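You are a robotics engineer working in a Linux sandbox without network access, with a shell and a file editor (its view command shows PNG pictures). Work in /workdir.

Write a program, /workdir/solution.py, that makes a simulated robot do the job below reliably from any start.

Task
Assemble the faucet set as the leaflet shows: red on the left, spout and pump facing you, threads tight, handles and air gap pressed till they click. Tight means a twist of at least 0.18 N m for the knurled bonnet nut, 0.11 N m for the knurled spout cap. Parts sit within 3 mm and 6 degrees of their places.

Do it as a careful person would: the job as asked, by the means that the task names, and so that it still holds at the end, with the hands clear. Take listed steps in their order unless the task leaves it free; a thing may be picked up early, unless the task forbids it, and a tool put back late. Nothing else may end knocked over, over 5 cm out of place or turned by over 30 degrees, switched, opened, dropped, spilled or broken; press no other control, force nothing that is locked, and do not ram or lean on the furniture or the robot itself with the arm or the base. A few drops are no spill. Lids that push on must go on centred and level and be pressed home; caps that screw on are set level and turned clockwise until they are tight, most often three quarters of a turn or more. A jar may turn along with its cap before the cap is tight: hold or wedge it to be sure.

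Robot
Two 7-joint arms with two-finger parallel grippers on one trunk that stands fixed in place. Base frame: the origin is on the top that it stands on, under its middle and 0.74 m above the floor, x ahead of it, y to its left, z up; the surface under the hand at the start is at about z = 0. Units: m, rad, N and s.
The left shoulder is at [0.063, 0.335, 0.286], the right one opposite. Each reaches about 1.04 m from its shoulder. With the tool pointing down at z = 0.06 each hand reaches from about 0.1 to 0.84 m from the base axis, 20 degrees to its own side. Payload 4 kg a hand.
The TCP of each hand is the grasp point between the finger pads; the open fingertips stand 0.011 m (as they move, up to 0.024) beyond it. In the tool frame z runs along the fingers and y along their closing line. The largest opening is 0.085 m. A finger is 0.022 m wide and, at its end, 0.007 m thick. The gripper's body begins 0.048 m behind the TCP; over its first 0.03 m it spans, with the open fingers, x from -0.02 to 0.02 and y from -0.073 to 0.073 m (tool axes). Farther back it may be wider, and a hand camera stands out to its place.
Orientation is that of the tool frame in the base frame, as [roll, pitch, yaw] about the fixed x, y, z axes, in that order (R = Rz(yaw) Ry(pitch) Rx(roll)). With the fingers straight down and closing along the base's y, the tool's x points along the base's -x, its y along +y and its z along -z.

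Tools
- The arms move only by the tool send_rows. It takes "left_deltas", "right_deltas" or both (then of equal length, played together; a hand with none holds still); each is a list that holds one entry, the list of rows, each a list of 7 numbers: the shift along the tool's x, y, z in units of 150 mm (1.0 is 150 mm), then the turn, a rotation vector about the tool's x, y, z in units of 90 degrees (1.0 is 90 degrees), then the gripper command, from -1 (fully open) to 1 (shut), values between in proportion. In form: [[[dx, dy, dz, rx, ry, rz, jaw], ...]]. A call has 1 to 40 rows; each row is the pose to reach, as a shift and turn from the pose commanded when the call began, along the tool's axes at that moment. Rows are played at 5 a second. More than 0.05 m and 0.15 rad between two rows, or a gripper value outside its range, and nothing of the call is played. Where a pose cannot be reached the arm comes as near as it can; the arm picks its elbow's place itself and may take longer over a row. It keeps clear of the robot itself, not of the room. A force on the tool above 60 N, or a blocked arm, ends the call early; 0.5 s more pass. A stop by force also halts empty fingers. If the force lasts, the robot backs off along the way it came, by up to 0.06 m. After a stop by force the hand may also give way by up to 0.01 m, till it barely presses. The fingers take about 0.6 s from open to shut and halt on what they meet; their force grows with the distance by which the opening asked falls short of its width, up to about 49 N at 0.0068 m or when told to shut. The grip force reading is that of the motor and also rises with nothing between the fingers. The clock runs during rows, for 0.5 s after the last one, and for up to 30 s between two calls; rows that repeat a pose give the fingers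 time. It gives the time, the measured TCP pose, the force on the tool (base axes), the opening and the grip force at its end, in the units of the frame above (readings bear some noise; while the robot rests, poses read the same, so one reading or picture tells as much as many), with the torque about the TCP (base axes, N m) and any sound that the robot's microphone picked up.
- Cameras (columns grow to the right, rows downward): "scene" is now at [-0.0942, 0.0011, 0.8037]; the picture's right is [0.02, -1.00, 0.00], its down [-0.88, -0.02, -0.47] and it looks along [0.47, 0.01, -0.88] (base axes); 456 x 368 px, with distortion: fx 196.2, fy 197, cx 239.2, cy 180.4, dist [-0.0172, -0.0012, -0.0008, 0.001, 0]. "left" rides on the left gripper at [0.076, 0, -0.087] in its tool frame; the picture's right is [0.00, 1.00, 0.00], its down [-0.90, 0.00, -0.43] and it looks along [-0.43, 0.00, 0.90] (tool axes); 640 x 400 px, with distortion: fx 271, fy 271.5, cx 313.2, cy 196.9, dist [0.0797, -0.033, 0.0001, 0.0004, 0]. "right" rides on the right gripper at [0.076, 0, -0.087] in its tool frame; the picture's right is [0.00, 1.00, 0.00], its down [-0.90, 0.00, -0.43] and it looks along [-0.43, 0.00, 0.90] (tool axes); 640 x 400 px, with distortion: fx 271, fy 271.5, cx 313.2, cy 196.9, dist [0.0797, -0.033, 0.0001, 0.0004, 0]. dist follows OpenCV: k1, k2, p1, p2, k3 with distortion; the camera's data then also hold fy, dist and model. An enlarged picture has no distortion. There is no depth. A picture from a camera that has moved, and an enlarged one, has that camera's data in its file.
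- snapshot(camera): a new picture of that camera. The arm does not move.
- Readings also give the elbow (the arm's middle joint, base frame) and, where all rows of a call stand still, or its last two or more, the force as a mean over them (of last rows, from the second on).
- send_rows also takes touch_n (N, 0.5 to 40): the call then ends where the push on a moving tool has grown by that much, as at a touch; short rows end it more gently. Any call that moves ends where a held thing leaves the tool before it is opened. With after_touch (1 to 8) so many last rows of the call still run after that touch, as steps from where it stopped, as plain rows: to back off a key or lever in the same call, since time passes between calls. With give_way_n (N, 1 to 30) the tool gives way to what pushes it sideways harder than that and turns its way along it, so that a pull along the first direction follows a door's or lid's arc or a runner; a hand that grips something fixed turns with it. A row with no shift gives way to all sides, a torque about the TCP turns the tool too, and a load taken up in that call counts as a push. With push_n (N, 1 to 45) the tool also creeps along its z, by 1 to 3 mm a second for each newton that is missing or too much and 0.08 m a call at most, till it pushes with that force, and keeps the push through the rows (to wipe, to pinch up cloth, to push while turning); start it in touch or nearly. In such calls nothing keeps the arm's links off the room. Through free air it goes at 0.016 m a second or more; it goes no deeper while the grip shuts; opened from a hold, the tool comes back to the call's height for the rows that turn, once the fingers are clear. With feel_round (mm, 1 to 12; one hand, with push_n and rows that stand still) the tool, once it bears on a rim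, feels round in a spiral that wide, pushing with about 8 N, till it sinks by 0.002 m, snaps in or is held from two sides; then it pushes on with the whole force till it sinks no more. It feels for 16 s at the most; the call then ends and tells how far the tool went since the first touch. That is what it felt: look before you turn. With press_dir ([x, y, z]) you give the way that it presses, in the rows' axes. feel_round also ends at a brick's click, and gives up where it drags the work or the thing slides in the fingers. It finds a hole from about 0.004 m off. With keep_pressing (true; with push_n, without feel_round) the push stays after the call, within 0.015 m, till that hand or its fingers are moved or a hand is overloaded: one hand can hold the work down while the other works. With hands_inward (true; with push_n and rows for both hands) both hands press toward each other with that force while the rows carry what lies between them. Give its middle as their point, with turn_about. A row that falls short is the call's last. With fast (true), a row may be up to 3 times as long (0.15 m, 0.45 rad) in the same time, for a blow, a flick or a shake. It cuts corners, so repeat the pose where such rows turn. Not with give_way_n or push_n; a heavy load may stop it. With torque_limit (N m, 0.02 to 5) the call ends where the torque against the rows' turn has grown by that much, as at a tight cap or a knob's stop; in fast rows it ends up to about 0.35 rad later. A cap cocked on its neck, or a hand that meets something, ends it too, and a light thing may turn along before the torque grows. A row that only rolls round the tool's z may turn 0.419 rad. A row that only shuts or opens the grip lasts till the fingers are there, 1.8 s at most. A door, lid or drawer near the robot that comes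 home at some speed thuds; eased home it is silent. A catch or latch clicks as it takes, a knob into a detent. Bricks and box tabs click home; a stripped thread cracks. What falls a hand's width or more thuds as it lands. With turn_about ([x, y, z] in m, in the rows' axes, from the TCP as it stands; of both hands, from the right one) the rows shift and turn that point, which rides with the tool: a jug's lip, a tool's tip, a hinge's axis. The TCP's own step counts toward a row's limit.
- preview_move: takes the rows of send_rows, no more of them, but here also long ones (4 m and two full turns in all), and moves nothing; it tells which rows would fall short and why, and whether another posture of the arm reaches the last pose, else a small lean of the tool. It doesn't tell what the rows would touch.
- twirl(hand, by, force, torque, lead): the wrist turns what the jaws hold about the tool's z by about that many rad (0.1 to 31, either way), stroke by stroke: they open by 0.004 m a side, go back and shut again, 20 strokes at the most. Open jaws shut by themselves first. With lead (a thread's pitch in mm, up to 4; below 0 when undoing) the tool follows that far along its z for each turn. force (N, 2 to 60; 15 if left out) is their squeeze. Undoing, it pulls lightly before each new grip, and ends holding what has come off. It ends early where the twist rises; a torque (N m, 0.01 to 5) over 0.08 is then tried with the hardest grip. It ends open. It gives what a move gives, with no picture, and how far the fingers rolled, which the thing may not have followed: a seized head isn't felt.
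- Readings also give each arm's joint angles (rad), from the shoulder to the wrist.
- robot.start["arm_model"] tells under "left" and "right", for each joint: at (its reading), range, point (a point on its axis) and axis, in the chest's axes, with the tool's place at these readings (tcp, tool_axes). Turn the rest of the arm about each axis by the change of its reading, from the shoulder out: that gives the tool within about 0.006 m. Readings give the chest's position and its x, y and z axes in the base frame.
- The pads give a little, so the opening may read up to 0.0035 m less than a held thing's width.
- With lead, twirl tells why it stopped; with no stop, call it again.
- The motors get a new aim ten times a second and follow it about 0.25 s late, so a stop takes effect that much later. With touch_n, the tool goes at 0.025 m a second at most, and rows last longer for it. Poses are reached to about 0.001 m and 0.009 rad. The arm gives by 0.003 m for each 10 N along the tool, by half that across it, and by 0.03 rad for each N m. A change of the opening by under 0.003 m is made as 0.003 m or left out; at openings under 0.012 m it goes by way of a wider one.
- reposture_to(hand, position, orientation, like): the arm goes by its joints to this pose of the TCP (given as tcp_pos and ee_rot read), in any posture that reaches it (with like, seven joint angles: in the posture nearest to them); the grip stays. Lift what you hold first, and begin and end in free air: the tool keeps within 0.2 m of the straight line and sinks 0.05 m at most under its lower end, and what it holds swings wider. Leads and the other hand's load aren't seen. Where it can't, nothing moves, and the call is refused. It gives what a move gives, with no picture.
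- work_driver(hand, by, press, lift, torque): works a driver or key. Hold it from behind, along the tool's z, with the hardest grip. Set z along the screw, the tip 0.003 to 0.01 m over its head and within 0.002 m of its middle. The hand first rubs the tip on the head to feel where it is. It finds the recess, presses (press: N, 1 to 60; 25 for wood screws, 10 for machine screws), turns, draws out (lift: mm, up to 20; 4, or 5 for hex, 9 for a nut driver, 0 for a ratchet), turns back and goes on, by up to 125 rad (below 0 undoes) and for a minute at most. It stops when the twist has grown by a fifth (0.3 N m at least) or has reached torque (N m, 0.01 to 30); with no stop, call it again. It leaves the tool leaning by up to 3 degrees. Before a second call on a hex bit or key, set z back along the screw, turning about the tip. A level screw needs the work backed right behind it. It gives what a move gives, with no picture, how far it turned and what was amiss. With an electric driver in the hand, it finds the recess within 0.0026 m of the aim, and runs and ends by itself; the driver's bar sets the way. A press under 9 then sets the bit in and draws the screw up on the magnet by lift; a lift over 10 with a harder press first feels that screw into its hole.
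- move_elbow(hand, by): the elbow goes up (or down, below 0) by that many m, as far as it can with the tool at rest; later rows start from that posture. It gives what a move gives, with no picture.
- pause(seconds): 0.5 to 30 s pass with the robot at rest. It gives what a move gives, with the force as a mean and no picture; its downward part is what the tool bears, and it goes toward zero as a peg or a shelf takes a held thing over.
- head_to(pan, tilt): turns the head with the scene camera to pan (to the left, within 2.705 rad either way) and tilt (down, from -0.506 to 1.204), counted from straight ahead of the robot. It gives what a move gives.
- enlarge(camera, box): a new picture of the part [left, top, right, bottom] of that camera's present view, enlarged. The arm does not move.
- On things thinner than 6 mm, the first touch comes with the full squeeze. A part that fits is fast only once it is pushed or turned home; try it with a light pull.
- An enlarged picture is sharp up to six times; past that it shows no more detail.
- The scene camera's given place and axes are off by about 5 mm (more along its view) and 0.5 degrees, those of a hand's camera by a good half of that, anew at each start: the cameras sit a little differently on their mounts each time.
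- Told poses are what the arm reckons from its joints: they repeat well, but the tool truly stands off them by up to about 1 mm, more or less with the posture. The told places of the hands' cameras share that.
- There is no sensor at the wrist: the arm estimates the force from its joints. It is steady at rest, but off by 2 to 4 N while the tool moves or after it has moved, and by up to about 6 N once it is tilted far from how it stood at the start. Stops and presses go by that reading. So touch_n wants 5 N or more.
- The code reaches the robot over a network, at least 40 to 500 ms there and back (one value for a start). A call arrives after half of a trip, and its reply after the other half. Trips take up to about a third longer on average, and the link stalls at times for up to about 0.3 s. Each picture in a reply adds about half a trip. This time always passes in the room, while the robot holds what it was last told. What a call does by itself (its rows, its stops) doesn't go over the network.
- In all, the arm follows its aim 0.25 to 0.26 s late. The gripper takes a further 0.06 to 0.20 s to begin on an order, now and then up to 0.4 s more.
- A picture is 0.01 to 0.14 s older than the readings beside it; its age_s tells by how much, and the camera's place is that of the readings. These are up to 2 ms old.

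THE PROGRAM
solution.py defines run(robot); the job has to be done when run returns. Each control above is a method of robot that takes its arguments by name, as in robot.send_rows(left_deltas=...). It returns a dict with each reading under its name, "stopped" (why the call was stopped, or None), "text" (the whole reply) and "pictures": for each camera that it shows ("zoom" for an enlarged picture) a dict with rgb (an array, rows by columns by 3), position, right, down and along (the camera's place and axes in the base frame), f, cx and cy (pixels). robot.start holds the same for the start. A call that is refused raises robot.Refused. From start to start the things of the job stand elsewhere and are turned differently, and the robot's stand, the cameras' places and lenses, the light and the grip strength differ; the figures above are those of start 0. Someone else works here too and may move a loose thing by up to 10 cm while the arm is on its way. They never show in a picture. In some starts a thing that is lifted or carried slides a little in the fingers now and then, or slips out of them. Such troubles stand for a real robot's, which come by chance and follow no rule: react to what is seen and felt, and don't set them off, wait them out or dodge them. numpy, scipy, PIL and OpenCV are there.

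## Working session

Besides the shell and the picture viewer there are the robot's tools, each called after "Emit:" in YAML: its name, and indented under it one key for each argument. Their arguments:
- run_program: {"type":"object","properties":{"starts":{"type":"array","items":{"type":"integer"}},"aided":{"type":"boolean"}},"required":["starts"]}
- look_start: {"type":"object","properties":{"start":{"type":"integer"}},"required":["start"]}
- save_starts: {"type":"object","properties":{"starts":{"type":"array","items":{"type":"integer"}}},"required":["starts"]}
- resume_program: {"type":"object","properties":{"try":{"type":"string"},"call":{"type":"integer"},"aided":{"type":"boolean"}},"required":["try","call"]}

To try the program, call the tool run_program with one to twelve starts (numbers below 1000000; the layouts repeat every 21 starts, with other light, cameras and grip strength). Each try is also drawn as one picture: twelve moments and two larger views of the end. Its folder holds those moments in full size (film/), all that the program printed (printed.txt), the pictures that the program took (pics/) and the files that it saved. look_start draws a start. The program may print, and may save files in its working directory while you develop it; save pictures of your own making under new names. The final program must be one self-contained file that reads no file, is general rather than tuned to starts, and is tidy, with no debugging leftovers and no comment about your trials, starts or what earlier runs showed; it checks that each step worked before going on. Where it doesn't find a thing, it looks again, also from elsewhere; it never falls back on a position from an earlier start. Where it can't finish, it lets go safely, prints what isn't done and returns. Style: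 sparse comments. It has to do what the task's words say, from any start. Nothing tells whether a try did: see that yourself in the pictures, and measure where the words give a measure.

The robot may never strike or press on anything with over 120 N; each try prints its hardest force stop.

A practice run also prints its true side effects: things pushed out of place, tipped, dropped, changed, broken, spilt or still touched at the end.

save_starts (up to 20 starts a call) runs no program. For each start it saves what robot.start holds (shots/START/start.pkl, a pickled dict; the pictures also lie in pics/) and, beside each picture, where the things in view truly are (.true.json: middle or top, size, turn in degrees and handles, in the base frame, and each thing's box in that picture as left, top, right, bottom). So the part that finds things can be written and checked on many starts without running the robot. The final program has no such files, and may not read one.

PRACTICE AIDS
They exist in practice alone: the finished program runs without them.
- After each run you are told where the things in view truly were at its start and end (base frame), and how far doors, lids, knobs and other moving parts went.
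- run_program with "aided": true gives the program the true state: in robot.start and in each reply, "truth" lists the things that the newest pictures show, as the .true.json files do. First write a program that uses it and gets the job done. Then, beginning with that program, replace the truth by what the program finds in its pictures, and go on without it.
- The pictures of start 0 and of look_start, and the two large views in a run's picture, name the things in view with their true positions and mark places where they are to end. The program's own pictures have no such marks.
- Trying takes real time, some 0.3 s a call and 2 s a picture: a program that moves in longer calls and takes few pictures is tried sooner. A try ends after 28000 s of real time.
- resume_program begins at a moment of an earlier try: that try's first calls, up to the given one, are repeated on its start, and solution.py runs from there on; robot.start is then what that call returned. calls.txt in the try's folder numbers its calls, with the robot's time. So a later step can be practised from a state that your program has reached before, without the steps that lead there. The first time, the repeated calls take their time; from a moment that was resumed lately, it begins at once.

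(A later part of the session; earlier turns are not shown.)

```bash
cd /workdir && cat src/25_parts.py
```

```text
# ---------------------------------------------------------------- parts

@dataclasses.dataclass
class Hold:
    """Where the pads may take a part: they close along the frame's y, with their tips between z = 0 and height."""
    frame: np.ndarray
    width: float
    height: float
    most_tilt: float = 180
    cost: float = 0.0
    seats: bool = True
    depth: float = 0.0          # if set, how far the corners of slanting pads reach past the frame's z

    def grips(self):
        for tilt in np.arange(-self.most_tilt, self.most_tilt + 1, 15) * DEG:
            side, down = abs(np.sin(tilt)), abs(np.cos(tilt))
            beyond = 4 * side if down > 0.4 else min(8.0, self.width / 2 - 1)
            beyond = (self.depth - 11 * down) / side if self.depth and side > 0.6 else beyond
            z = 11 * side + beyond * down if down > 0.4 or self.height >= 22 else self.height / 2
            z = z if np.cos(tilt) > -0.1 else self.height - z
            for flip in (0, np.pi):
                tool = shift(z=z * MM) @ downward(flip, tilt) @ shift(z=beyond * MM - tip_reach(self.width * MM))
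                yield Grip(self.frame @ tool, self.width * MM, self.cost + 1.5 * tilt ** 2, self.seats)


@dataclasses.dataclass
class Grip:
    tool: np.ndarray
    width: float
    cost: float
    seats: bool


@dataclasses.dataclass(eq=False)
class Part:
    name: str
    shape: Shape
    place: tuple                # y and z of its foot on the deck
    entry: float                # how far above its place it begins to go on
    holds: list
    rests: list                 # the tips and spins with which it can lie
    usual: int = 1              # how many of those are to be expected unless it has fallen
    order: int = 0              # of its symmetry; 0 if it is round
    facing: float = 0.0
    torque: float = 0.0
    clicks: bool = False
    sinks: float = 0.0          # from how far above its place it slides home by itself
    nestle: float = 0.0         # how far the open fingers move up along it, to close right under what juts out
    stands_off: float = 0.0     # how far above its place it stays until it is turned or pressed home
    holder: np.ndarray = None   # its pose, but for a turn, in its holder beside the deck
    hooks: tuple = ()           # holes that a fingertip can drag it by
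    socket: object = None       # a loose part that it stands in
    pose: np.ndarray = None
    fitted: bool = False
    handled: bool = False       # it may no longer lie as it was put out
    last: np.ndarray = None     # where it was before it went missing
    refuted: tuple = ()         # places where it was wrongly thought to be
    searches: int = 0           # how often it was sought in vain
    pushes: tuple = ()          # where it lay when it was pushed, and which way

    def lose(self, refute=False):
        if self.pose is not None:
            self.refuted += (self.middle,) * refute
            self.pose, self.last, self.handled = None, self.middle, True

    def refutals(self, T):
        middle = apply(T, self.shape.hull().mean(0))
        return sum(np.linalg.norm(middle - place) < 0.025 for place in self.refuted)

    def points(self, cell=0.003):
        return apply(self.pose, self.shape.hull(cell))

    @property
    def middle(self):
        return self.points().mean(0)

    @property
    def plain(self):
        """Whether it is round and all chrome, and so easily taken for another such part."""
        return not self.order and (self.shape.skin[:, 9] == CHROME).all()

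    @property
    def twins(self):
        count = self.order or 24
        return [turn(EZ, 2 * np.pi * i / count) for i in range(count)]

    def resting(self, rest):
        """Its pose when it lies so, with its middle over the origin."""
        R = turn(EX, rest[0] * DEG) @ turn(EZ, rest[1] * DEG)
        return self.shape.standing(pose(-apply(R, self.shape.hull(0.001).mean(0))) @ R)

    def settled(self, T, height):
        """The rest that the part comes to from T."""
        ups = [(turn(EX, tip * DEG) @ turn(EZ, spin * DEG) @ S)[2, :3] for tip, spin in self.rests for S in self.twins]
        up = T[:3, :3] @ max(ups, key=lambda up: up @ T[2, :3])
        tip = turn(unit(np.cross(up, EZ)), np.arccos(min(up[2], 1)))
        return self.shape.standing(about(apply(T, self.shape.hull().mean(0)), tip) @ T, height)

    def yaws(self, T):
        """The turns about the vertical that make the part at T look different."""
        level = abs(T[2, 2]) > 0.98
        if level and not self.order:
            return [0.0]
        span = 2 * np.pi / (self.order if level else 1)
        radius = np.linalg.norm(apply(T, self.shape.hull())[:, :2].std(0))
        return np.linspace(0, span, int(span * radius / 0.003) + 1, endpoint=False)

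    def grips(self):
        found = [grip for hold in self.holds for grip in hold.grips()]
        return [grip for grip in found if (self.order or grip.tool[1, 1] < 0.5) and self.clears(grip)]

    def clears(self, grip):
        """Whether the hand touches the part with its pads alone."""
        x, y, z = apply(inv(grip.tool), self.shape.hull(0.0015)).T / MM
        out = np.abs(y) - grip.width / 2 / MM
        fingers = [(np.abs(x) < half + 1) & (out > 1) & (out < thick + 5) & (z > low) & (z < high + 1.5)
                   for half, thick, low, high in finger_blocks(grip.width)]
        return not np.any(fingers) and z[np.abs(x) < 26].min() > -42 and z.min() > -70


def hold(z, width, height, x=0.0, yaw=0.0, **options):
    return Hold(shift(x * MM, 0, z * MM) @ turn(EZ, yaw * DEG), width, height, **options)


def sideways(frame, width):
    """Holds on a tube along the frame's x, for a part that lies on its side."""
    return [Hold(frame @ turn(EX, a) @ shift(z=-0.004), width, 8, 30, 1, False) for a in (np.pi / 2, -np.pi / 2)]


def endwise(length):
    """A hold on both ends of a part that lies on its side."""
    return Hold(shift(z=length / 2 * MM) @ turn(EX, np.pi / 2) @ shift(z=-0.004), length, 0, 0, 2, False)


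def catalogue():
    """The parts in the leaflet's order."""
    tumbles = [(0, 0), (180, 0), (90, 0)]
    sides = [('hot', RED, 100), ('cold', BLUE, -100)]
    nut = nut_shape()
    parts = [Part(f'{name} cartridge', cartridge_shape(colour), (y, 93.7), 25.3,
                  [hold(31.5, 14, 10, most_tilt=30), hold(45, 9, 19, most_tilt=90, cost=0.5),
                   hold(0, 20, 22, most_tilt=135, seats=False), endwise(63.6)],
                  [(0, 0), (82, 0), (105, 0)]) for name, colour, y in sides]
    parts.append(Part('deck plate', plate_shape(), (0, 84), 95,
                      [hold(3, 56, 17, x, most_tilt=30, cost=c) for x, c in ((42, 0), (62, 0.6))]
                      + [hold(3, 56, 14, x, cost=c, seats=False) for x, c in ((0, 0), (50, 0.5), (100, 2))],
                      [(0, 0)], order=2, facing=np.pi / 2, sinks=12, hooks=[(-0.1, 0, 0), (0.1, 0, 0)]))
    parts += [Part(f'{name} bonnet nut', nut, (y, 111), 46.3, [hold(3, 40.5, 12), endwise(18)], tumbles,
                   torque=0.27, stands_off=4.5) for name, _, y in sides]
    parts.append(Part('spout', spout_shape(), (0, 104), 75,
                      [hold(49, 38, 22, yaw=90, most_tilt=60), hold(29, 18, 20, 55, most_tilt=30, cost=5),
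                       *sideways(shift(0.055, 0, 0.0424) @ turn(EY, -0.33), 18)],
                      [(90, -3), (-90, 3), (-16, 90)], usual=0, order=1, facing=np.pi,
                      holder=shift(0.155, -0.385, 0.012) @ turn(EY, 3 * DEG)))
    parts.append(Part('spout cap', spout_cap_shape(), (0, 169), 10, [hold(2, 36.5, 14), endwise(24)], tumbles,
                      torque=0.18, stands_off=5))
    parts += [Part(f'{name} handle', handle_shape(colour), (y, 105), 52.3,
                   [hold(8, 49, 18, yaw=45), hold(49, 58, 18, most_tilt=45, cost=1.5), endwise(67.6),
                    *[hold(2, 49, 24, yaw=yaw, cost=2, seats=False) for yaw in (0, 22, 45, 68)],
                    *[Hold(pointing((17, 0, 58.5), EX) @ turn(EZ, yaw * DEG), 10.5, 12, 60, 4, False)
                      for yaw in (0, 45, 90, 135)]],
                   [(0, 0), (180, 0), (90, 45), (86, 0)], order=4, clicks=True, stands_off=3) for name, colour, y in sides]
    parts.append(Part('air gap cap', gap_cap_shape(), (-178, 106), 13, [hold(3, 35, 12), endwise(17.8)], tumbles,
                      clicks=True, stands_off=3))
    collar = Part('pump collar', collar_shape(), (178, 66), 18,
                  [hold(21, 40, 12), hold(2, 25, 12, cost=1, seats=False), endwise(36)], tumbles + [(69, 0)], sinks=6)
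    parts.append(collar)
    parts.append(Part('air gap cover', cover_shape(), (-178, 88), 36, [hold(20, 43, 23), endwise(46)], tumbles,
                      clicks=True, stands_off=3))
    # Only the highest of these holds sets the pump down without a drop.
    crosswise = [hold(z, width, 22, yaw=90 + spin, most_tilt=tilt, cost=cost, seats=not cost, depth=5 * (not cost))
                 for z, width, tilt, cost in ((73, 26, 90, 0), (68, 26, 90, 0.3), (50, 14, 150, 1)) for spin in (-7.5, 7.5)]
    parts.append(Part('soap pump', pump_shape(), (178, 27), 75,
                      [*[hold(84, 26, 24, yaw=yaw, most_tilt=30, cost=abs(yaw) / 100) for yaw in (0, 30, -30)],
                       hold(95, 7, 9, 38, most_tilt=30, cost=5), *crosswise, *sideways(shift(0.032, 0, 0.101), 7)],
                      [(90, -7.5), (-90, 7.5), (180, 0)], usual=2, order=1, facing=np.pi, sinks=7, nestle=2.5,
                      holder=shift(0.135, 0.385, 0.003), socket=collar))
    return parts
```

```bash
cd /workdir && cat src/70_fitter.py
```

```text
# ---------------------------------------------------------------- the job

PITCH = 1.5


class Fitter(Worker):
    def __init__(self, robot):
        super().__init__(robot)
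        self.done = []
        self.aimed = None       # the arm and tool pose of the present attempt

    def approach(self, part, seat):
        """Brings a hand close over the part, looking as it goes, until a plan fits what it sees."""
        bench, stuck = self.bench, 0
        for _ in range(8):
            if part.pose is None or bench.under(part.middle) and not self.examine(part):
                self.seek(part)
            move, hidden = bench.plan(part, seat), bench.under(part.middle)
            if move.cost == np.inf:
                stuck += self.spot(self.peer(part.points(0.008), part), part)
                if stuck > 1 and seat and (other := bench.neighbour(part)):
                    self.move_aside(other)
                continue
            arm, before, self.aimed = move.arm, part.pose, (move.arm, move.take.tool)
            self.travel(arm, move.take.hover, move.take.posture)
            if (hidden or self.spot(arm, part)) and (move := bench.follow(move, part, before)):
                before, rise = part.pose, np.clip(part.points()[:, 2].max() - move.take.tool[2, 3], 0, 0.04) + 0.02
                arm.jaws(move.take.opening)
                arm.go(shift(z=rise) @ move.take.entry, step=0.025)
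                if (hidden or self.confirm(arm, part)) and (move := bench.follow(move, part, before)):
                    return move
            bench.misses.append(self.aimed)
        part.lose(refute=True)
        raise Trouble('there is no way to take it')

    def reach_in(self, arm, tool):
        arm.aim = arm.pose
        if not arm.feel(self.bench.entry(tool, arm.opening)[0], tool):
            raise Trouble('the fingers met something on the way down')

    def draw_back(self, arm):
        arm.line(self.bench.entry(arm.aim, arm.opening)[0], step=0.012)

    def fetch(self, part, seat=True):
        """Takes the part up or, where it has no room for that, pushes it to where it has more."""
        move = self.approach(part, seat)
        arm, part.handled = move.arm, True
        arm.jaws(move.take.opening)
        self.reach_in(arm, move.take.tool)
        if not move.width:
            start = arm.pose
            part.pushes += ((part.middle, unit(move.slide)),)
            arm.feel(pose(move.slide) @ arm.aim, step=0.003, force=12)
            part.pose = pose((arm.pose - start)[:3, 3] - unit(move.slide) * 0.006) @ part.pose
            arm.line(pose(-unit(move.slide) * 0.004) @ arm.aim, step=0.004)
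            self.draw_back(arm)
            return move
        if part.nestle and move.seats:
            arm.line(pose(part.pose[:3, 2] * part.nestle * MM) @ arm.aim)
        if abs(arm.jaws(0) - move.width) > 0.0045:
            raise Trouble('the fingers did not get it')
        across = (inv(arm.pose) @ move.take.tool)[1, 3]
        arm.load, arm.held, arm.shown = part, shift(y=-across) @ inv(arm.pose) @ part.pose, None
        arm.go(shift(z=0.004) @ arm.aim, step=0.004)
        if move.slide.any() and not arm.feel(pose(move.slide) @ arm.aim, force=12):
            self.release(arm, move.take.opening)
            raise Trouble('it is caught under the deck')
        arm.go(shift(z=0.035) @ arm.aim, step=0.012)
        self.sight_load(arm)
        return move

    def move_aside(self, part):
        move = self.fetch(part, seat=False)
        if move.width:
            self.lay_down(move.arm)

    def carry(self, arm, goals, rise):
        """Takes the load over the best of the goals; gives that goal and the opening to let go with."""
        put = self.bench.put(arm, self.bench.relief(arm.load), inv(arm.held), arm.width, goals, rise)
        if put.cost == np.inf:
            raise Trouble('it cannot be put there as it sits in the fingers')
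        self.aimed, hover = (arm, put.tool), at_height(put.tool, put.hover[2, 3])
        q = arm.links.inverse(hover, put.posture, 1.0)[0]
        self.travel(arm, *((put.hover, put.posture) if q is None else (hover, q)))
        return put.tool @ arm.held, put.opening

    def release(self, arm, opening):
        part, arm.load = arm.load, None
        if part:
            part.pose = arm.pose @ arm.held
        arm.jaws(opening)
        self.draw_back(arm)

    def lay_down(self, arm):
        part = arm.load
        for _ in range(3):
            planned = arm.held
            goal, opening = self.carry(arm, self.bench.layings(part, self.bench.relief(part), planned), PUT_RISE)
            try:
                self.sight_load(arm)
            except Trouble:
                break
            if near(planned, arm.held, 0.004, 6 * DEG):
                break
        arm.feel(part.shape.standing(goal, -0.008) @ inv(arm.held), step=0.003, force=7)
        self.release(arm, opening)
        part.pose = part.settled(part.pose, 0)

    def line_up(self, arm, part, goal):
        """Lowers the load by eye to just over its way in; gives the goal as seen, or None if the load slid."""
        planned, error = arm.held, pose()
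        height = self.bench.place(part)[2, 3] + (part.entry + 6) * MM
        for doubt in (1.5, 0.6, 0.4, 0.4):
            self.sight_load(arm)
            if not near(planned, arm.held, 0.004, 6 * DEG):
                return None
            error = self.sight_place(arm, part, error, doubt)
            above = at_height(error @ goal, height)
            if near(part.pose, above, 0.0025, 2 * DEG):
                break
            arm.go(shift(z=0.015) @ above @ inv(arm.held), step=0.02)
            arm.feel(above @ inv(arm.held))
        return error @ goal

    def peck(self, arm):
        """Sets the load down lightly round about what stops it, until it finds its way in."""
        stop = arm.pose
        for i in range(1, 70):
            aside = pose(turn(EZ, 2.4 * i)[:3, 0] * 0.00062 * np.sqrt(i + 2)) @ stop
            arm.play([at_height(arm.aim, stop[2, 3] + 0.002)] + [shift(z=up * MM) @ aside for up in (2, 2, 0, -2.4, -2.4)])
            if arm.pose[2, 3] < stop[2, 3] - 0.0009:
                return True
        return False

    def sink(self, arm, part, goal):
        """Lowers the load onto its place, giving way to what guides it; tells whether it got there."""
        home, tool = self.bench.place(part)[2, 3], goal @ inv(arm.held)
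        let_fall = goal[2, 3] > home + 0.003
        slack = max(min((part.entry - part.stands_off) / 2, 6), part.sinks) * MM

        def excess():
            return (arm.pose @ arm.held)[2, 3] - max(goal[2, 3] + 0.003, home + part.stands_off * MM + slack)

        start, calm, bottom = arm.pose, arm.force, tool[2, 3] - (0 if let_fall else 0.003)
        arm.aim, planned, goals = start, arm.held, [at_height(tool, start[2, 3] - 0.004)]
        for _ in range(6):
            if arm.feel(*goals, at_height(tool, bottom), step=0.0025, force=6) and let_fall:
                break
            before, goals = excess(), []
            arm.push(9)
            side = (arm.force - calm) * [1, 1, 0]
            if excess() > 0:
                self.sight_load(arm)
            if excess() <= 0 or not near(planned, arm.held, np.inf, 4 * DEG):
                break
            if np.linalg.norm(side) > 3.5:
                arm.line(pose(side * 0.00015 + EZ * 0.001) @ arm.aim)
            elif excess() > before - 0.002 and not self.peck(arm):
                break
            tool = arm.aim
        if let_fall and excess() <= 0:
            arm.feel(shift(z=home - 0.002 - (arm.aim @ arm.held)[2, 3]) @ arm.aim, step=0.0015, force=6)
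        self.sight_load(arm)
        if excess() <= 0:
            return True
        arm.aim = stop = arm.pose
        if not arm.feel(at_height(arm.aim, start[2, 3] + 0.01), force=20) and part.torque:
            # It has caught its thread, and so is on.
            arm.line(stop)
            return True
        self.sight_load(arm)
        return False

    def duck(self, arm, part):
        """Opens wide and lowers the hand, so that what juts out over a finger comes off it and is not dragged along."""
        relief, arm.load = self.bench.relief(part), None
        if part.sinks:
            # With its load eased, the arm does not spring down as the fingers open.
            arm.line(shift(z=0.001) @ arm.pose)
        hand = hand_points(arm.jaws(0.052))
        room = -max(relief.sunk(apply(T, hand), 0.002) for T in (arm.aim, self.bench.entry(arm.aim, arm.opening)[0]))
        arm.feel(shift(z=-np.clip(room - 0.002, 0, 0.02)) @ arm.aim, step=0.003, force=7)
        ways = [arm.aim @ shift(z=-far) for far in (0.09, 0.07, 0.05, 0.035)]
        arm.feel(next((T for T in ways if relief.sunk(apply(T, hand), 0.002) < 0), ways[-1]))

    def seat(self, arm, part):
        bench, blocked = self.bench, 0
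        for _ in range(5):
            goal, opening = self.carry(arm, bench.seatings(part, bench.relief(part)), part.entry * MM + PUT_RISE)
            goal = self.line_up(arm, part, goal)
            if goal is None:
                continue
            if self.sink(arm, part, goal):
                x, y, _ = np.abs(apply(arm.held, part.shape.hull())).T
                if ((x < 0.03) & (y > arm.width / 2 + 0.012)).any():
                    self.duck(arm, part)
                else:
                    self.release(arm, opening)
                part.pose = bench.seated(part, part.stands_off * MM)
                return self.check(part, part.stands_off, arm)
            blocked += 1
            if blocked == 2:
                break
        raise Trouble('it does not go on')

    def inspect(self, part, high=0.0, arm=None):
        """Tells whether the part is seen to sit on its place, at most so many mm too high."""
        place, swivels = self.bench.place(part), part.order == 1
        for arm in (None if swivels else arm, None):
            box = box_around(part.points(0.01), 0.025 if swivels else 0.008)
            view = self.look(arm or self.overlook(part.middle, 0.24), box, part)
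            frame, start = pose(place[:3, 3] + EZ * (part.middle - place[:3, 3])), part.pose
            if part.order:
                start = start @ turn(EZ, swivel(view, part, frame))
            trials = [(start, spreads(1.5, 1.5, 1.5, 0.7, 0.7, 3)), (start, spreads(4, 4, 4, 5, 5, 8))]
            trials += [(shift(z=rise) @ start, spreads(4, 4, 4, 6, 6, 10)) for rise in (0.008, 0.016)]
            seen = match(view, part.shape, trials, frame, 0.12)
            there, off = seen.plausible() and seen.weight > 2.5, apply(seen.pose @ inv(place), frame[:3, 3]) - frame[:3, 3]
            if there and np.less([np.hypot(*off[:2]), off[2], lean_of(seen.pose)], [0.006, (high + 3) * MM, 4 * DEG]).all():
                part.pose = seen.pose
                part.pose = self.bench.seated(part, high * MM)
                return True
        if there:
            part.pose = seen.pose
        return False

    def check(self, part, high=0.0, arm=None):
        part.fitted = self.inspect(part, high, arm)
        if not part.fitted:
            raise Trouble('it does not sit right')

    def come_over(self, part, grips, way=()):
        """Brings a hand over the fitted part, for a grip with room to lead it that way; gives the tool's goal."""
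        bench, options = self.bench, []
        relief = bench.relief(part)
        for arm, grip, S in itertools.product(self.arms, grips, part.twins):
            stances = [bench.stance(arm, relief, T @ S @ grip.tool, grip.width, 0.08, (0.005,)) for T in (part.pose, *way)]
            cost = max(stance.cost for stance in stances) + grip.cost + (arm is not self.active)
            if cost < np.inf:
                options.append((cost + 0.2 * np.abs(stances[0].posture - arm.joints).sum(), arm, stances[0]))
        if not options:
            raise Trouble('there is no room to get at it')
        _, arm, stance = min(options, key=lambda option: option[0])
        self.aimed = arm, stance.tool
        self.travel(arm, stance.hover, stance.posture)
        error = self.sight_place(arm, part)
        arm.jaws(stance.opening)
        arm.go(shift(z=0.005) @ error @ stance.entry, step=0.02)
        return arm, error, error @ stance.tool

    def screw(self, part, by):
        """Screws the part down or, below 0, up; tells whether it got tight and how far the fingers rolled."""
        grip = cheapest(part.grips)
        grip = dataclasses.replace(grip, tool=shift(z=0.002) @ grip.tool)
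        arm, _, tool = self.come_over(part, [grip], [part.pose @ turn(EZ, angle) for angle in (1, -1)])
        self.reach_in(arm, tool)
        rolled = 0
        for _ in range(4 if by > 0 else 1):
            arm.call('twirl', hand=arm.name, by=by, force=20, torque=part.torque * (1 if by > 0 else 3),
                     lead=np.sign(by) * PITCH)
            rolled += abs(self.cell.reading.get('fingers rolled', 0))
            if tight := 'rose to the torque' in self.cell.reading['text']:
                break
        self.release(arm, grip.width + 0.012)
        return tight, rolled

    def tighten(self, part):
        tight, rolled = self.screw(part, 30)
        part.pose = self.bench.seated(part)
        if not tight:
            self.check(part, part.stands_off, self.active)
            raise Trouble('it does not get tight')
        if rolled < 10 and not self.inspect(part, 0, self.active):
            self.screw(part, -22)
            part.fitted = False
            raise Trouble('it jammed on its thread')

    def press(self, part):
        tips = Grip(shift(z=part.shape.hull()[:, 2].max()) @ downward() @ shift(z=-tip_reach(0)), 0, 0, True)
        arm, _, tool = self.come_over(part, [tips])
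        arm.feel(shift(z=-0.01) @ tool, step=0.003, force=7)
        for force in (30, 45):
            if not self.cell.clicked:
                arm.push(force)
        if not self.cell.clicked:
            arm.line(shift(z=-0.018) @ arm.aim, step=0.001)
        arm.aim = arm.pose
        arm.line(shift(z=0.045) @ arm.aim, step=0.015)
        arm.jaws(OPEN)
        part.pose = self.bench.seated(part)
        if not self.cell.clicked:
            self.check(part, part.stands_off, arm)
            raise Trouble('it did not click')

    def guide(self, part, *goals):
        """Takes hold of the part where it sits and leads it through the goals."""
        way = [blend(a, b, t) for a, b in zip((part.pose, *goals), goals) for t in np.linspace(0.05, 1, 20)]
        arm, error, tool = self.come_over(part, [grip for grip in part.grips if grip.seats], way[::-7])
        self.reach_in(arm, tool)
        width, grip = arm.jaws(0), inv(error @ part.pose) @ tool
        arm.play([error @ T @ grip for T in way], touch_n=12)
        part.pose = arm.pose @ inv(grip)
        self.release(arm, width + 0.01)
        part.pose = self.bench.seated(part, part.stands_off * MM)
        self.check(part, part.stands_off, arm)

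    def face(self, part):
        """Swivels the part until it stands as in the leaflet; tells whether that was needed."""
        for turned in range(4):
            angle = wrap(yaw_of(self.bench.place(part)) - yaw_of(part.pose), 2 * np.pi / part.order)
            if abs(angle) < 3 * DEG:
                return turned > 0
            self.guide(part, part.pose @ turn(EZ, angle))
        raise Trouble('it does not turn as the leaflet shows')

    def mend_socket(self, part):
        """Sees to it that the part's socket still sits in its hole; if the two lean there, leads them upright."""
        bench, socket, place = self.bench, part.socket, self.bench.place(part)
        if part.pose is not None and near(part.pose, place, 0.05, np.inf):
            part.lose()
        if part.pose is None and (seen := self.sight_leaning(part)) is not None:
            part.pose, socket.pose, socket.fitted = seen, bench.place(socket), True
            rise = seen[2, 3] - place[2, 3] - 0.003
            if lean_of(seen) < 4 * DEG and rise < 0:
                return self.check(part)
            return self.guide(part, bench.seated(part, rise), bench.seated(part, -0.006))
        socket.fitted = socket.fitted and self.inspect(socket)
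        if not socket.fitted:
            self.install(socket)

    def install(self, part):
        if part.fitted and part.order == 1:
            self.check(part)
        if part.socket and part.handled and not part.fitted:
            self.mend_socket(part)
        for _ in range(5):
            if part.fitted:
                break
            move = self.fetch(part)
            self.cell.clicked = False
            if move.seats:
                self.seat(move.arm, part)
            elif move.width:
                self.lay_down(move.arm)
        if not part.fitted:
            raise Trouble('it cannot be taken in a way that fits')
        if part.order == 1 or part.order == 4 and not self.cell.clicked:
            self.face(part)
        if part.torque:
            self.tighten(part)
        if part.clicks and not self.cell.clicked:
            self.press(part)

    def review(self):
        """Looks the finished faucet over and turns back what has swung aside."""
        named = {part.name: part for part in self.bench.parts}
        if not self.inspect(named['spout']):
            raise Trouble('the spout is not seen in its place')
        if self.face(named['spout']):
            self.tighten(named['spout cap'])
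        self.install(named['soap pump'])

    def let_go(self):
        """Frees the hand at work, laying down what it holds or looking where that has fallen."""
        arm = self.active
        if arm is None or self.bench.pose is None:
            return
        part = arm.load
        if part and arm.width > 0.003:
            self.lay_down(arm)
            return
        self.release(arm, min(arm.width + 0.01, OPEN))
        if part and np.hypot(*(part.pose - self.bench.place(part))[:2, 3]) < 0.05:
            part.pose = guess = self.bench.seated(part, part.stands_off * MM)
            part.fitted = self.inspect(part, part.stands_off)
            if part.pose is not guess:
                return
        if part:
            part.lose()

    def persist(self, name, step, *arguments):
        """Tries a step until it has worked, clearing up after each failure."""
        for attempt in range(9):
            try:
                if attempt:
                    self.let_go()
                step(*arguments)
                self.done.append(name)
                return
            except Exception as trouble:
                print(f'{name}: {trouble}')
                self.bench.misses += [self.aimed] * (self.aimed is not None)
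                self.aimed = None
        raise Trouble(f'gave up on the {name}')

    def give_up(self):
        """Lays down what a hand still holds or, failing that, lowers it until it touches and lets go."""
            self.let_go()
        for arm in [arm for arm in self.arms if arm.load]:
            with contextlib.suppress(Trouble):
                arm.feel(at_height(arm.aim, 0))
            self.release(arm, min(arm.width + 0.01, OPEN))

    def clear_hands(self):
        for arm in sorted(self.arms, key=lambda arm: arm is not self.active):
            self.park(arm)

    def work(self):
        steps = [('survey', self.survey), *[(part.name, self.install, part) for part in self.bench.parts],
                 ('last look', self.review)]
        try:
            self.persist('start', self.clear_hands)
            for step in steps:
                self.persist(*step)
        except Trouble as trouble:
            print(f'Not done, since it {trouble}:', ', '.join(name for name, *_ in steps if name not in self.done))
            self.give_up()
        with contextlib.suppress(Trouble):
            self.persist('end', self.clear_hands)


def run(robot):
    Fitter(robot).work()
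```

```bash
cd /workdir && cat src/60_worker.py
```

```text
# ---------------------------------------------------------------- moving and looking

def swivel(view, part, frame):
    """By how much the part is turned about its own axis from where it is thought to be."""
    trials = [(part.pose @ turn(EZ, yaw * DEG), spreads(2, 2, 1.5, 0.7, 0.7, 7)) for yaw in (0, 18, -18, 38, -38)]
    seen = match(view, part.shape, trials, frame)
    if part.order == 1 and seen.merit < 0.88:
        # The deck's speckle can pass for a thin nozzle.
        others = [match(view, part.shape, [(seen.pose @ turn(EZ, yaw * DEG), spreads(0.7, 0.7, 0.7, 0.3, 0.3, 4))], frame)
                  for yaw in range(-176, 180, 8)]
        seen = max(others, key=lambda other: other.weight)
    return yaw_of(inv(part.pose) @ seen.pose)


class Worker:
    """Moves the hands over the bench and keeps its picture of the bench up to date."""

    def __init__(self, robot):
        self.cell = Cell(robot)
        self.arms = self.cell.arms
        self.bench = Bench(self.arms)
        self.active = None
        self.posts = []     # the survey's stations: arm, tool pose, posture, and views with the points that they show

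    def lifted(self, arm, arcs):
        """The arcs, lifted over whatever stands in their way; first those that keep low and off the robot's columns."""
        relief, options = self.bench.relief(arm.load, columns=False), []
        hand = np.vstack([hand_points(arm.width), hand_points(arm.opening)])
        load = apply(arm.held, arm.load.shape.hull()) if arm.load else np.zeros((0, 3))
        for arc in arcs:
            lifts = [max(relief.sunk(apply(T, np.vstack([hand, load])), 0.024) + 0.02, 0) for T in arc]
            route = [shift(z=lift) @ T for lift, T in zip(ndimage.maximum_filter1d(lifts, 3), arc)]
            brushes = sum(self.bench.body.sunk(apply(T, hand), 0.024) > 0 for T in route)
            strikes = sum(self.bench.body.sunk(apply(T, load), 0.008) > 0 for T in route)
            options.append((max(*lifts, 0.15) + 0.03 * brushes + strikes, route))
        return [route for _, route in sorted(options, key=lambda option: option[0])]

    def routes(self, arm, T, q):
        """Ways to T along arcs of the joints."""
        half = (arm.joints + q) / 2
        middle = arm.links.forward(half)[0]
        vias = [arm.links.inverse(pose((0.42, y, 0.33), R), half, 1.0)[0] for y in (middle[1, 3] / 2, 0.25 * arm.side)
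                for R in (middle[:3, :3], downward(yaw_of(middle))[:3, :3])]
        arcs = [[arm.links.forward(a + (b - a) * t)[0] for a, b in zip(postures, postures[1:])
                 for t in np.linspace(0, 1, int(np.abs(b - a).max() / 0.08) + 2)]
                for postures in [(arm.joints, q)] + [(arm.joints, via, q) for via in vias if via is not None]]
        return [route + [T] for route in self.lifted(arm, [[arm.aim, *arc[1:-1], T] for arc in arcs])]

    def escapes(self, arm):
        """Short ways out of a corner, towards open space."""
        way = (0.42, 0.2 * arm.side, 0.42) - arm.aim[:3, 3]
        out = unit((arm.aim[:3, 3] - arm.links.shoulder) * [1, 1, 0])
        steps = [way * (0.45, 0.45, 0.8), 0.1 * out + 0.03 * EZ, 0.1 * EX + 0.03 * EZ, 0.1 * unit(way * [1, 1, 0]), 0.08 * EZ]
        return self.lifted(arm, [[pose(step * t) @ arm.aim for t in np.linspace(0, 1, 6)] for step in steps])

    def travel(self, arm, T, q, opening=OPEN):
        def move(*poses, step=0.045):
            arrived = arm.line(*poses, step=step)
            if self.cell.reading['stopped']:
                raise Trouble('the arm met something on its way')
            return arrived

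        if self.active not in (None, arm):
            self.park(self.active)
        self.active = arm
        move(*self.lifted(arm, [[arm.aim]])[0], step=0.03)
        if not arm.load:
            arm.opening = opening
        for _ in range(4):
            route = next(filter(arm.reaches, self.routes(arm, T, q)), None)
            if route and move(*route):
                break
            move(*next(filter(arm.reaches, self.escapes(arm)), [arm.aim]))
        else:
            if not (arm.jump(at_height(T, max(T[2, 3], 0.4)), q) and move(T)):
                self.bench.misses.append((arm, T))
                raise Trouble('the arm did not get there')
        if np.abs(arm.joints - q).max() > 0.8:
            # The hand swings about while the arm changes its posture.
            swing = [arm.links.forward(angles)[0] for angles in np.linspace(arm.joints, q, 16)]
            lift = np.subtract(self.lifted(arm, [swing])[0], swing)[:, 2, 3].max()
            if not lift or move(shift(z=lift) @ T):
                arm.jump(shift(z=lift) @ T, q)
            if lift and not move(T):
                raise Trouble('the arm did not get there')

    def park(self, arm):
        T = shift(0.2, 0.62 * arm.side, 0.42) @ downward(0.6 * arm.side)
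        self.active = arm
        self.travel(arm, T, arm.links.inverse(T, arm.joints)[0])
        self.active = None

    def look(self, arm, points, *ignored):
        """A view of the points, knowing what hides them: the robot, its load and other things."""
        picture = self.cell.photograph(arm.name, arm.pose @ arm.camera, points)
        view = View(picture, arm.pose @ arm.camera, self.cell.wood[arm.name])
        if arm.load:
            arm.load.pose = arm.pose @ arm.held
        view.robot = view.depths([(finger_shape(arm.width), arm.pose), (limb_shape(600), pose()),
                                  *self.arms[0].limbs, *self.arms[1].limbs])
        things, k = view.depths(self.bench.things(*ignored)), 2 * int(0.003 * view.f / view.project(points)[1].mean()) + 1
        view.front = np.min([view.robot, things, cv2.erode(things, np.ones((k, k), np.uint8)) + 0.01], axis=0)
        return view

    def overlook(self, point, height, arms=None, yaws=range(-180, 180, 30), slants=()):
        """Brings a camera to a new place over the point, or onto one of some priced lines of sight; gives its arm."""
        relief, least, best = self.bench.relief(), np.inf, None
        for arm in arms or self.arms:
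            inward, other = unit((arm.links.shoulder - point) * [1, 1, 0]), arm.links.shoulder[:2] * [1, -1]
            leans = slants or [(lean / 10, turn(np.cross(EZ, inward), lean * DEG)) for lean in (0, 10, 20, 30)]
            for (price, lean), yaw, more in itertools.product(leans, yaws, (0, 0.08)):
                T = pose(point) @ lean @ shift(z=height + more) @ downward(yaw * DEG, -13 * DEG) @ pose(-arm.camera[:3, 3])
                q, strain = arm.links.inverse(T, arm.joints) if price < least else (None, 0)
                if q is None:
                    continue
                cost = price + strain + 60 * more + 0.1 * np.abs(q - arm.joints).sum() + (arm is not self.active)
                cost += 9 * (near(T, arm.pose, 0.06, 1.0) + self.bench.missed(arm, T))
                hand = apply(T, hand_points(OPEN))
                if (cost < least and relief.sunk(hand, 0.024) < -0.02 and not relief.meets_forearm(arm, q)
                        and np.linalg.norm(hand[:, :2] - other, axis=1).min() > 0.09):
                    least, best = cost, (arm, T, q)
        if best is None:
            raise Trouble('no camera gets there')
        self.travel(*best)
        return best[0]

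    def peer(self, points, without=None):
        """Brings a camera to a new place from which the points are in plain sight; gives its arm."""
        relief, middle, far, slants = self.bench.relief(without), points.mean(0), 0.28, []
        cameras = np.array([apply(arm.pose, arm.camera[:3, 3]) for arm in self.arms])
        for slant in [pose()] + [turn(axis, angle * DEG) for angle in (15, 30, 45, 58) for axis in circle(1, 0.52)]:
            eye = middle + far * slant[:3, 2]
            stale = np.linalg.norm(cameras - eye, axis=1).min() < 0.09
            slants.append((25 * relief.hides(points, eye) + 5 * lean_of(slant) + 4 * stale, slant))
        return self.overlook(middle, far, slants=sorted(slants, key=lambda option: option[0]))

    def fit_deck(self, view, T, depth):
        """The deck's pose near T, and how well the valve body bears it out; its own speckle suits nearly any pose."""
        bench = self.bench
        for far, angle in ((5, 2.5), (2, 1), (0.7, 0.3)):
            T = fit(view, [(bench.valve, T), (bench.deck, T)], spreads(far, far, depth, 0.05, 0.05, angle), T) @ T
        return Match(view, bench.valve, T, 0)

    def find_deck(self):
        """Finds the deck roughly, with the head's camera."""
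        for pan in (0.0, 0.45, -0.45):
            self.cell.call('head_to', pan=pan, tilt=1.05)
            eye = eye_of(self.cell.call('snapshot', camera='scene')['pictures']['scene'])
            middle = eye[:3, 3] - eye[:3, 2] * eye[2, 3] / eye[2, 2]
            picture = self.cell.photograph('scene', eye, box_around(middle, (0.21, 0.42, 0)))
            view = View(picture, eye_of(picture), self.cell.wood['scene'])
            spotted = Plan(view, middle, (0.25, 0.4)).search(self.bench.valve, pose(), np.arange(-44, 45, 2) * DEG, 4)
            fits = [self.fit_deck(view, T, 2) for _, T in spotted]
            seen = max(fits, key=lambda seen: seen.edge * seen.colour, default=None)
            if seen and seen.edge * seen.colour > 0.4 and seen.share > 0.9:
                self.bench.pose = shift(*seen.pose[:2, 3]) @ turn(EZ, yaw_of(seen.pose))
                return
        raise Trouble('the deck is not to be seen')

    def find_mount(self, arm):
        """Finds how the camera sits on the hand, from the edges of the open pads."""
        for x in (-0.15, -0.12, 0.1):
            self.overlook(apply(self.bench.pose, (x, 0.3 * arm.side, 0)), 0.42, [arm])
            view = self.look(arm, apply(arm.pose, box_around((0, 0, 0), (0.012, OPEN / 2 + 0.015, 0.02))))
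            view.front, tool, pads = view.depths([]), arm.pose, pad_shape(arm.width)
            frame, spread = pose(tool[:3, 3], view.eye[:3, :3]), spreads(2, 2, 3, 0.25, 0.25, 0.25)
            best, score = None, 0
            for offset in sorted(itertools.product((0, -5, 5), (0, -5, 5), range(-24, 25, 4)), key=np.linalg.norm):
                start = pose(view.eye[:3, :3] @ offset * MM) @ tool
                seen = fit(view, [(pads, start)], spread, frame, rounds=(1, 0.4, 0.15, 0, 0)) @ start
                best, score = max((best, score), (seen, agreement(view, [(pads, seen)], 0)), key=lambda pair: pair[1])
                if score > 0.92:
                    break
            if score > 0.6:
                arm.camera = inv(best) @ view.eye
                return
        raise Trouble('the hand camera does not show its fingers')

    def sight_deck(self, arm):
        """The deck's x, y and yaw, as the arm's camera sees them from opposite sides."""
        bench = self.bench
        for yaw in (0, 180):
            self.overlook(apply(bench.pose, (0, 0, 0.1)), 0.3, [arm], range(yaw - 45, yaw + 46, 15))
            view = self.look(arm, apply(bench.pose, box_around((0, 0, 0.11), (0.05, 0.21, 0.03))))
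            view.front = view.robot
            seen = self.fit_deck(view, bench.pose, 0.3)
            for aside in circle(0.018, 0.014) if seen.edge < 0.7 else ():
                seen = max(seen, self.fit_deck(view, pose(aside) @ bench.pose, 0.3), key=lambda seen: seen.edge)
            if seen.edge > 0.63:
                yield *seen.pose[:2, 3], yaw_of(seen.pose)

    def guesses(self, view, parts, fallen=False):
        """Poses of the parts in the view, each with its merit."""
        bench, plan, found = self.bench, Plan(view, *view.footprint()), []
        levels = LEVELS if fallen and view.pixels(apply(bench.pose, bench.deck.hull(0.02)))[2].any() else LEVELS[:1]
        lies = [(part, level, shift(z=level) @ part.resting(rest)) for part in parts
                for rest in part.rests[:None if fallen else part.usual] for level in levels]
        stands = [(part, None, shift(*-part.holder[:2, 3]) @ part.holder) for part in parts if part.holder is not None]
        for part, level, T in lies + stands:
            for score, guess in plan.search(part.shape, T, part.yaws(T), 3):
                points = apply(guess, part.shape.hull())
                if not (near(guess, bench.pose @ part.holder, 0.03, np.inf) if level is None
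                        else level in bench.levels(points.mean(0))):
                    continue
                seen = match(view, part.shape, [(guess, spreads(3, 3, 0.5, 0.3, 0.3, 4))], rounds=(1, 0))
                if seen.plausible(0.42) and seen.share > 0.15:
                    doubt = 0.2 * bench.amid_clutter(points) + 0.1 * bool(level)
                    found.append((seen.likeness * (score * seen.colour * seen.share) ** 0.3 - doubt, part, seen.pose, view))
        return found

    def identify(self, guesses, least=0.36):
        """Gives each part the best pose that no other explains better."""
        guesses = [(merit - 0.2 * part.refutals(T), part, T, view) for merit, part, T, view in guesses]
        for merit, part, T, view in sorted(guesses, key=lambda guess: -guess[0]):
            if part.pose is None and merit > least:
                points, others = apply(T, part.shape.hull(0.006)), [p for p in self.bench.parts if p.pose is not None]
                covered = view.depths([(p.shape, p.pose) for p in others if not p.fitted])[view.pixels(points)[0]] < 8
                if covered.mean() < 0.6 and all((cKDTree(p.points(0.006)).query(points)[0] < 0.008).mean() < 0.25
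                                                for p in others):
                    self.bench.locate(part, T)

    def survey(self):
        bench, decks, self.posts = self.bench, [], []
        self.find_deck()
        for arm in self.arms:
            self.find_mount(arm)
            decks += self.sight_deck(arm)
            if decks:
                x, y, yaw = np.mean(decks, axis=0)
                bench.pose = shift(x, y) @ turn(EZ, yaw)
            for y in (0.15 * arm.side, 0.43 * arm.side):
                self.overlook(apply(bench.pose, (0.02, y, 0)), 0.47, [arm], [90 * arm.side + d for d in (0, -10, 10)])
                boxes = [apply(bench.pose, box_around((x, y, 0), (0.25, 0.17, 0))) for x in (-0.1, 0.16)]
                self.posts.append((arm, arm.aim, arm.joints, [(self.look(arm, box), box) for box in boxes]))
        if not decks:
            raise Trouble('the valve body is not where it seemed to be')
        views = [view for *_, sights in self.posts for view, _ in sights]
        self.identify([guess for view in views for guess in self.guesses(view, bench.parts)])
        for view in views:
            bench.note(view)
            parts = view.depths([(p.shape, p.pose) for p in bench.parts if p.pose is not None])
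            view.tones[cv2.erode(parts, np.ones((7, 7), np.uint8)) < 8] = 9
            view.colours = None

    def revisits(self, parts, around):
        """Guesses from the survey's stations, the nearest first; fallen parts count only where something has changed."""
        for arm, T, q, sights in sorted(self.posts, key=lambda post: abs(post[3][0][1][:, 1].mean() - around[1])):
            self.travel(arm, T, q)
            found = []
            for earlier, box in sights:
                view = self.look(arm, box)
                found += self.guesses(view, parts)
                view.keep_new(earlier)
                found += self.guesses(view, parts, True)
            yield found

    def scans(self, parts, around):
        """Guesses from all over the bench and in under the deck, the likeliest places first."""
        bench = self.bench
        spots = [(x, y, 0) for x in (-0.22, 0.04, 0.28) for y in (-0.45, -0.15, 0.15, 0.45)]
        spots += [(x, y, 0.01) for x in (-0.035, 0.035) for y in (-0.2, -0.08, 0.04, 0.18)]
        for spot in sorted(apply(bench.pose, spots), key=lambda spot: np.linalg.norm(spot - around) if around is not None
                           else bench.bare[cells(box_around(spot, (0.08, 0.1, 0)))].mean() + bench.under(spot)):
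            with contextlib.suppress(Trouble):
                hidden = bench.under(spot)
                arm = self.peer(spot + 0.02 * circle(1, 0.5)) if hidden else self.overlook(spot, 0.44)
                view = self.look(arm, box_around(spot, np.array([1, 1, 0]) * (0.09 if hidden else 0.18)))
                yield self.guesses(view, parts, True)
                bench.note(view)

    def examine(self, part, least=0.0):
        """Tells whether one of two close looks bears the part out."""
        with contextlib.suppress(Trouble):
            return any(self.confirm(self.peer(part.points(0.008), part), part, least) for _ in range(2))
        return False

    def look_into(self, part, guesses, least):
        """Examines the best guesses one by one; tells whether the part was among them."""
        for _ in range(6):
            self.identify(guesses, least)
            if part.pose is None or self.examine(part, 4.6 - part.searches):
                break
            part.lose(refute=True)
        return part.pose is not None

    def seek(self, part):
        """Looks for the part, however it lies; doubtful finds wait for the end of a round."""
        part.lose()
        around, parts = part.last, [p for p in self.bench.parts if p.pose is None and (p is part or p.last is None)]
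        if around is not None and np.hypot(*(around - self.bench.place(part)[:3, 3])[:2]) < 0.12 and self.sight_perched(part):
            return
        for search in [self.revisits] * (around is not None) + [self.scans]:
            found = []
            for guesses in search(parts, around):
                found += guesses
                if self.look_into(part, found, 0.62):
                    return
            if self.look_into(part, found, 0.3):
                return
        part.last, part.refuted, part.searches = around, (), part.searches + 1
        raise Trouble(f'the {part.name} is nowhere to be seen')

    def tumbles(self, view, part, spread):
        """Fits of the part in each way that it can lie, where the view shows its middle."""
        eye, middle, level = view.eye[:3, 3], part.middle, self.bench.level(part)
        if part.order == 1:
            yield match(view, part.shape, [(part.settled(part.pose @ turn(EZ, np.pi), level), spread)])
        for rest in part.rests:
            T = shift(z=level) @ part.resting(rest)
            over = eye + (middle - eye) * (eye - apply(T, part.shape.hull().mean(0)))[2] / (eye - middle)[2]
            yaws = part.yaws(T)
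            for yaw in yaws[::len(yaws) // 14 + 1]:
                yield match(view, part.shape, [(shift(*over[:2]) @ turn(EZ, yaw) @ T, spread)])

    def confirm(self, arm, part, least=0.0):
        """Looks closely at the part where it was last seen; tells whether it is there, with at least that weight."""
        bench, close = self.bench, spreads(3, 3, 0.3, 0.3, 0.3, 3)
        view = self.look(arm, box_around(part.points(0.01), 0.02 if part.handled else 0.008), part)
        flat = part.settled(part.pose, bench.level(part))
        trials = [(flat, close)] * int(near(flat, part.pose, 0.008, 10 * DEG))
        trials += [(part.pose, close), (part.pose, spreads(4, 4, 2, 5, 5, 5))]
        seen = match(view, part.shape, trials + [(part.pose, spreads(8, 8, 5, 12, 12, 12))] * part.handled)
        if part.order == 2 and seen.edge < 0.75:
            # A long plate also fits fairly well when it is off along its length.
            slid = [part.settled(seen.pose, bench.level(part)) @ shift(x * MM) for x in range(-105, 106, 15)]
            seen = match(view, part.shape, [(seen.pose, close)] + [(T, spreads(5, 5, 0.3, 0.3, 0.3, 3)) for T in slid])
        # A fallen part may lie in another way, or lean on something.
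        for spread, margin in [(spreads(4, 4, 0.3, 0.3, 0.3, 10), 0.2), (spreads(6, 6, 4, 12, 12, 12), 1)] * part.handled:
            other = match(view, part.shape, [(max(self.tumbles(view, part, spread), key=lambda seen: seen.weight).pose, close)])
            seen = other if other.weight > seen.weight + margin and other.plausible() else seen
            if seen.edge > 0.7:
                break
        for twin in [p for p in bench.parts if p.plain and part.plain and p is not part and not p.fitted]:
            other = match(view, twin.shape, [(at_height(seen.pose, 0), spreads(5, 5, 0.5, 0.3, 0.3, 3))])
            if other.plausible(max(seen.edge + 0.1, 0.6)):
                bench.locate(twin, other.pose)
                return False
        if there := seen.plausible(0.5) and seen.weight > max(least, 4.2 if part.plain else 2.5) * np.sqrt(seen.share):
            bench.locate(part, seen.pose)
            flat = part.settled(part.pose, level := bench.level(part))
            if part.points()[:, 2].min() < level - 0.001 and near(flat, part.pose, 0.004, 4 * DEG):
                bench.locate(part, flat)
        return there

    def spot(self, arm, part):
        """Looks at the part and its surroundings, and for it if it has gone; tells whether it is in view."""
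        if self.confirm(arm, part):
            self.bench.note(self.look(arm, box_around(part.points(0.02), (0.11, 0.11, 0)), part))
            return True
        if not (part.handled and self.examine(part)):
            part.lose(refute=True)
            self.seek(part)
        return False

    def sight_perched(self, part):
        """Looks for the part hanging askew on what it goes onto; tells whether it is there."""
        place, entry = self.bench.place(part), part.entry * MM
        box = box_around(apply(place, part.shape.hull(0.01)) + EZ * entry / 2, 0.04)
        view = self.look(self.overlook(place[:3, 3], 0.24 + 1.3 * entry), box, part)
        leans = [pose()] + [turn(axis, lean * DEG) for axis in circle(1, 0.7) for lean in (18, 36, 54)]
        yaws = range(0, 360 // part.order if part.order else 1, 30)
        starts = [place @ shift(z=rise * entry) @ lean @ turn(EZ, yaw * DEG)
                  for lean, rise, yaw in itertools.product(leans, (0.4, 0.9), yaws)]
        for spread in (7, 7, 7, 7, 3):
            fits = [match(view, part.shape, [(T, spreads(*[spread] * 6))]) for T in starts]
            best, *others = sorted(fits, key=lambda seen: -seen.weight)[:8]
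            starts = [seen.pose for seen in (best, *others)]
        if there := best.plausible(0.75) and best.weight > 6 and best.share > 0.7 and not part.refutals(best.pose):
            self.bench.locate(part, best.pose)
        return there

    def sight_leaning(self, part):
        """The part's pose if it stands in its socket and the two lean in their hole, else None."""
        place, socket = self.bench.place(part), part.socket
        mouth, both = at_height(place, LEVELS[1])[:3, 3], part.shape.joined(socket.shape, (socket.place[1] - part.place[1]) * MM)
        view = self.look(self.overlook(mouth, 0.27), box_around(mouth + EZ * 0.035, (0.07, 0.07, 0.035)), part, socket)
        leans = [pose()] + [about(mouth, turn(axis, 28 * DEG)) @ shift(z=0.015) for axis in circle(1, 0.7)]
        starts = [lean @ place @ turn(EZ, yaw * DEG) for lean in leans for yaw in range(0, 360, 30)]
        seen = max((match(view, both, [(T, spreads(5, 5, 5, 8, 8, 10))]) for T in starts), key=lambda seen: seen.weight)
        seen = match(view, part.shape, [(seen.pose, spreads(2, 2, 2, 3, 3, 3))]) if seen.weight > 4 else seen
        return seen.pose if seen.plausible(0.55) and seen.weight > 4 else None

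    def sight_load(self, arm):
        """Measures how the part sits in the fingers."""
        def look(T):
            points = apply(inv(tool) @ T, part.shape.hull(0.008))
            return self.look(arm, apply(tool, box_around(points[np.abs(points[:, 0]) < 0.08], 0.008)), part)

        def fills_grip(T):
            x, y, z = apply(inv(tool) @ T, part.shape.hull(0.0015)).T
            gripped = y[(np.abs(x) < 0.011) & (z < tip_reach(arm.width) - 0.002)]
            return len(gripped) and abs(np.ptp(gripped) - arm.width) < 0.004

        part, tool, fresh = arm.load, arm.pose, arm.shown is None
        frame, spread = tool @ shift(z=0.008), spreads(1.5, 0.5, 2, 0.5, 3, 0.5)
        before = arm.held if fresh else arm.shown
        start = tool @ before
        trials = [(start, spreads(1.5, 0.7, 1.5, 0.4, 1, 0.7) if fresh else spread / 30), (start, spread)]
        trials += [(frame @ turn(EY, tilt * DEG) @ inv(frame) @ start, 2.5 * spread) for tilt in (0, 15, -15, 35, -35)]
        slid = [shift(z=-down * MM) @ start for down in (10, 18, 26)]
        slid += [tool @ shift(way * far * MM) @ before for far in range(14, 100, 14) for way in (1, -1)]
        trials += [(T, 2.5 * spread) for T in slid if fills_grip(T)]
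        seen = match(look(tool @ arm.held), part.shape, trials, frame, 0.08)
        if seen.share < 0.15:
            return
        changed = fresh or seen.trial > 0
        if seen.trial > 1:
            seen = match(look(seen.pose), part.shape, [(seen.pose, spread)], frame)
            changed = seen.weight > 3
        if seen.edge < 0.4 or seen.colour < 0.1:
            raise Trouble('it cannot be made out in the fingers')
        if changed:
            # The camera judges distance poorly, so a change along its line of sight counts for less.
            arm.shown, grasp = inv(tool) @ seen.pose, EZ * 0.008
            ray, moved = unit(grasp - arm.camera[:3, 3]), (apply(arm.shown @ inv(before), grasp) - grasp) / MM
            doubt = np.diag([1.5, 0.3, 0.5] if fresh else [2, 1, 2]) + np.outer(*[np.cross(ray, np.cross(moved, ray))] * 2)
            noise = 0.04 * np.eye(3) + (3 if fresh else 1) * np.outer(ray, ray)
            unheeded = noise @ np.linalg.solve(doubt + noise, moved)
            unheeded = unit(unheeded) * min(np.linalg.norm(unheeded), 3) * MM
            arm.held = pose((arm.held - before)[:3, 3] - unheeded) @ arm.shown
        part.pose = tool @ arm.held

    def sight_place(self, arm, part, error=pose(), doubt=1.5):
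        """By how much the part's place, as the camera sees it from here, is off its reckoned pose."""
        bench = self.bench
        centre = bench.place(part)[:3, 3] + EZ * part.entry * MM / 2
        view = self.look(arm, box_around(centre, (0.035, 0.035, 0.015 + part.entry * MM / 2)))
        firm = [p for p in bench.parts if p.fitted and p is not part and p.order not in (1, 2)]
        view.front = np.minimum(view.robot, view.depths([(p.shape, p.pose) for p in bench.parts
                                                         if p not in firm and p.pose is not None]))
        things = [(bench.valve, bench.pose), (bench.deck, bench.pose)] + [(p.shape, p.pose) for p in firm]
        found = fit(view, [(shape, error @ T) for shape, T in things],
                    spreads(doubt, doubt, 0.2, 0.02, 0.02, 0.1), pose(centre)) @ error
        return found if agreement(view, [(shape, found @ T) for shape, T in things]) > 0.4 else error
```

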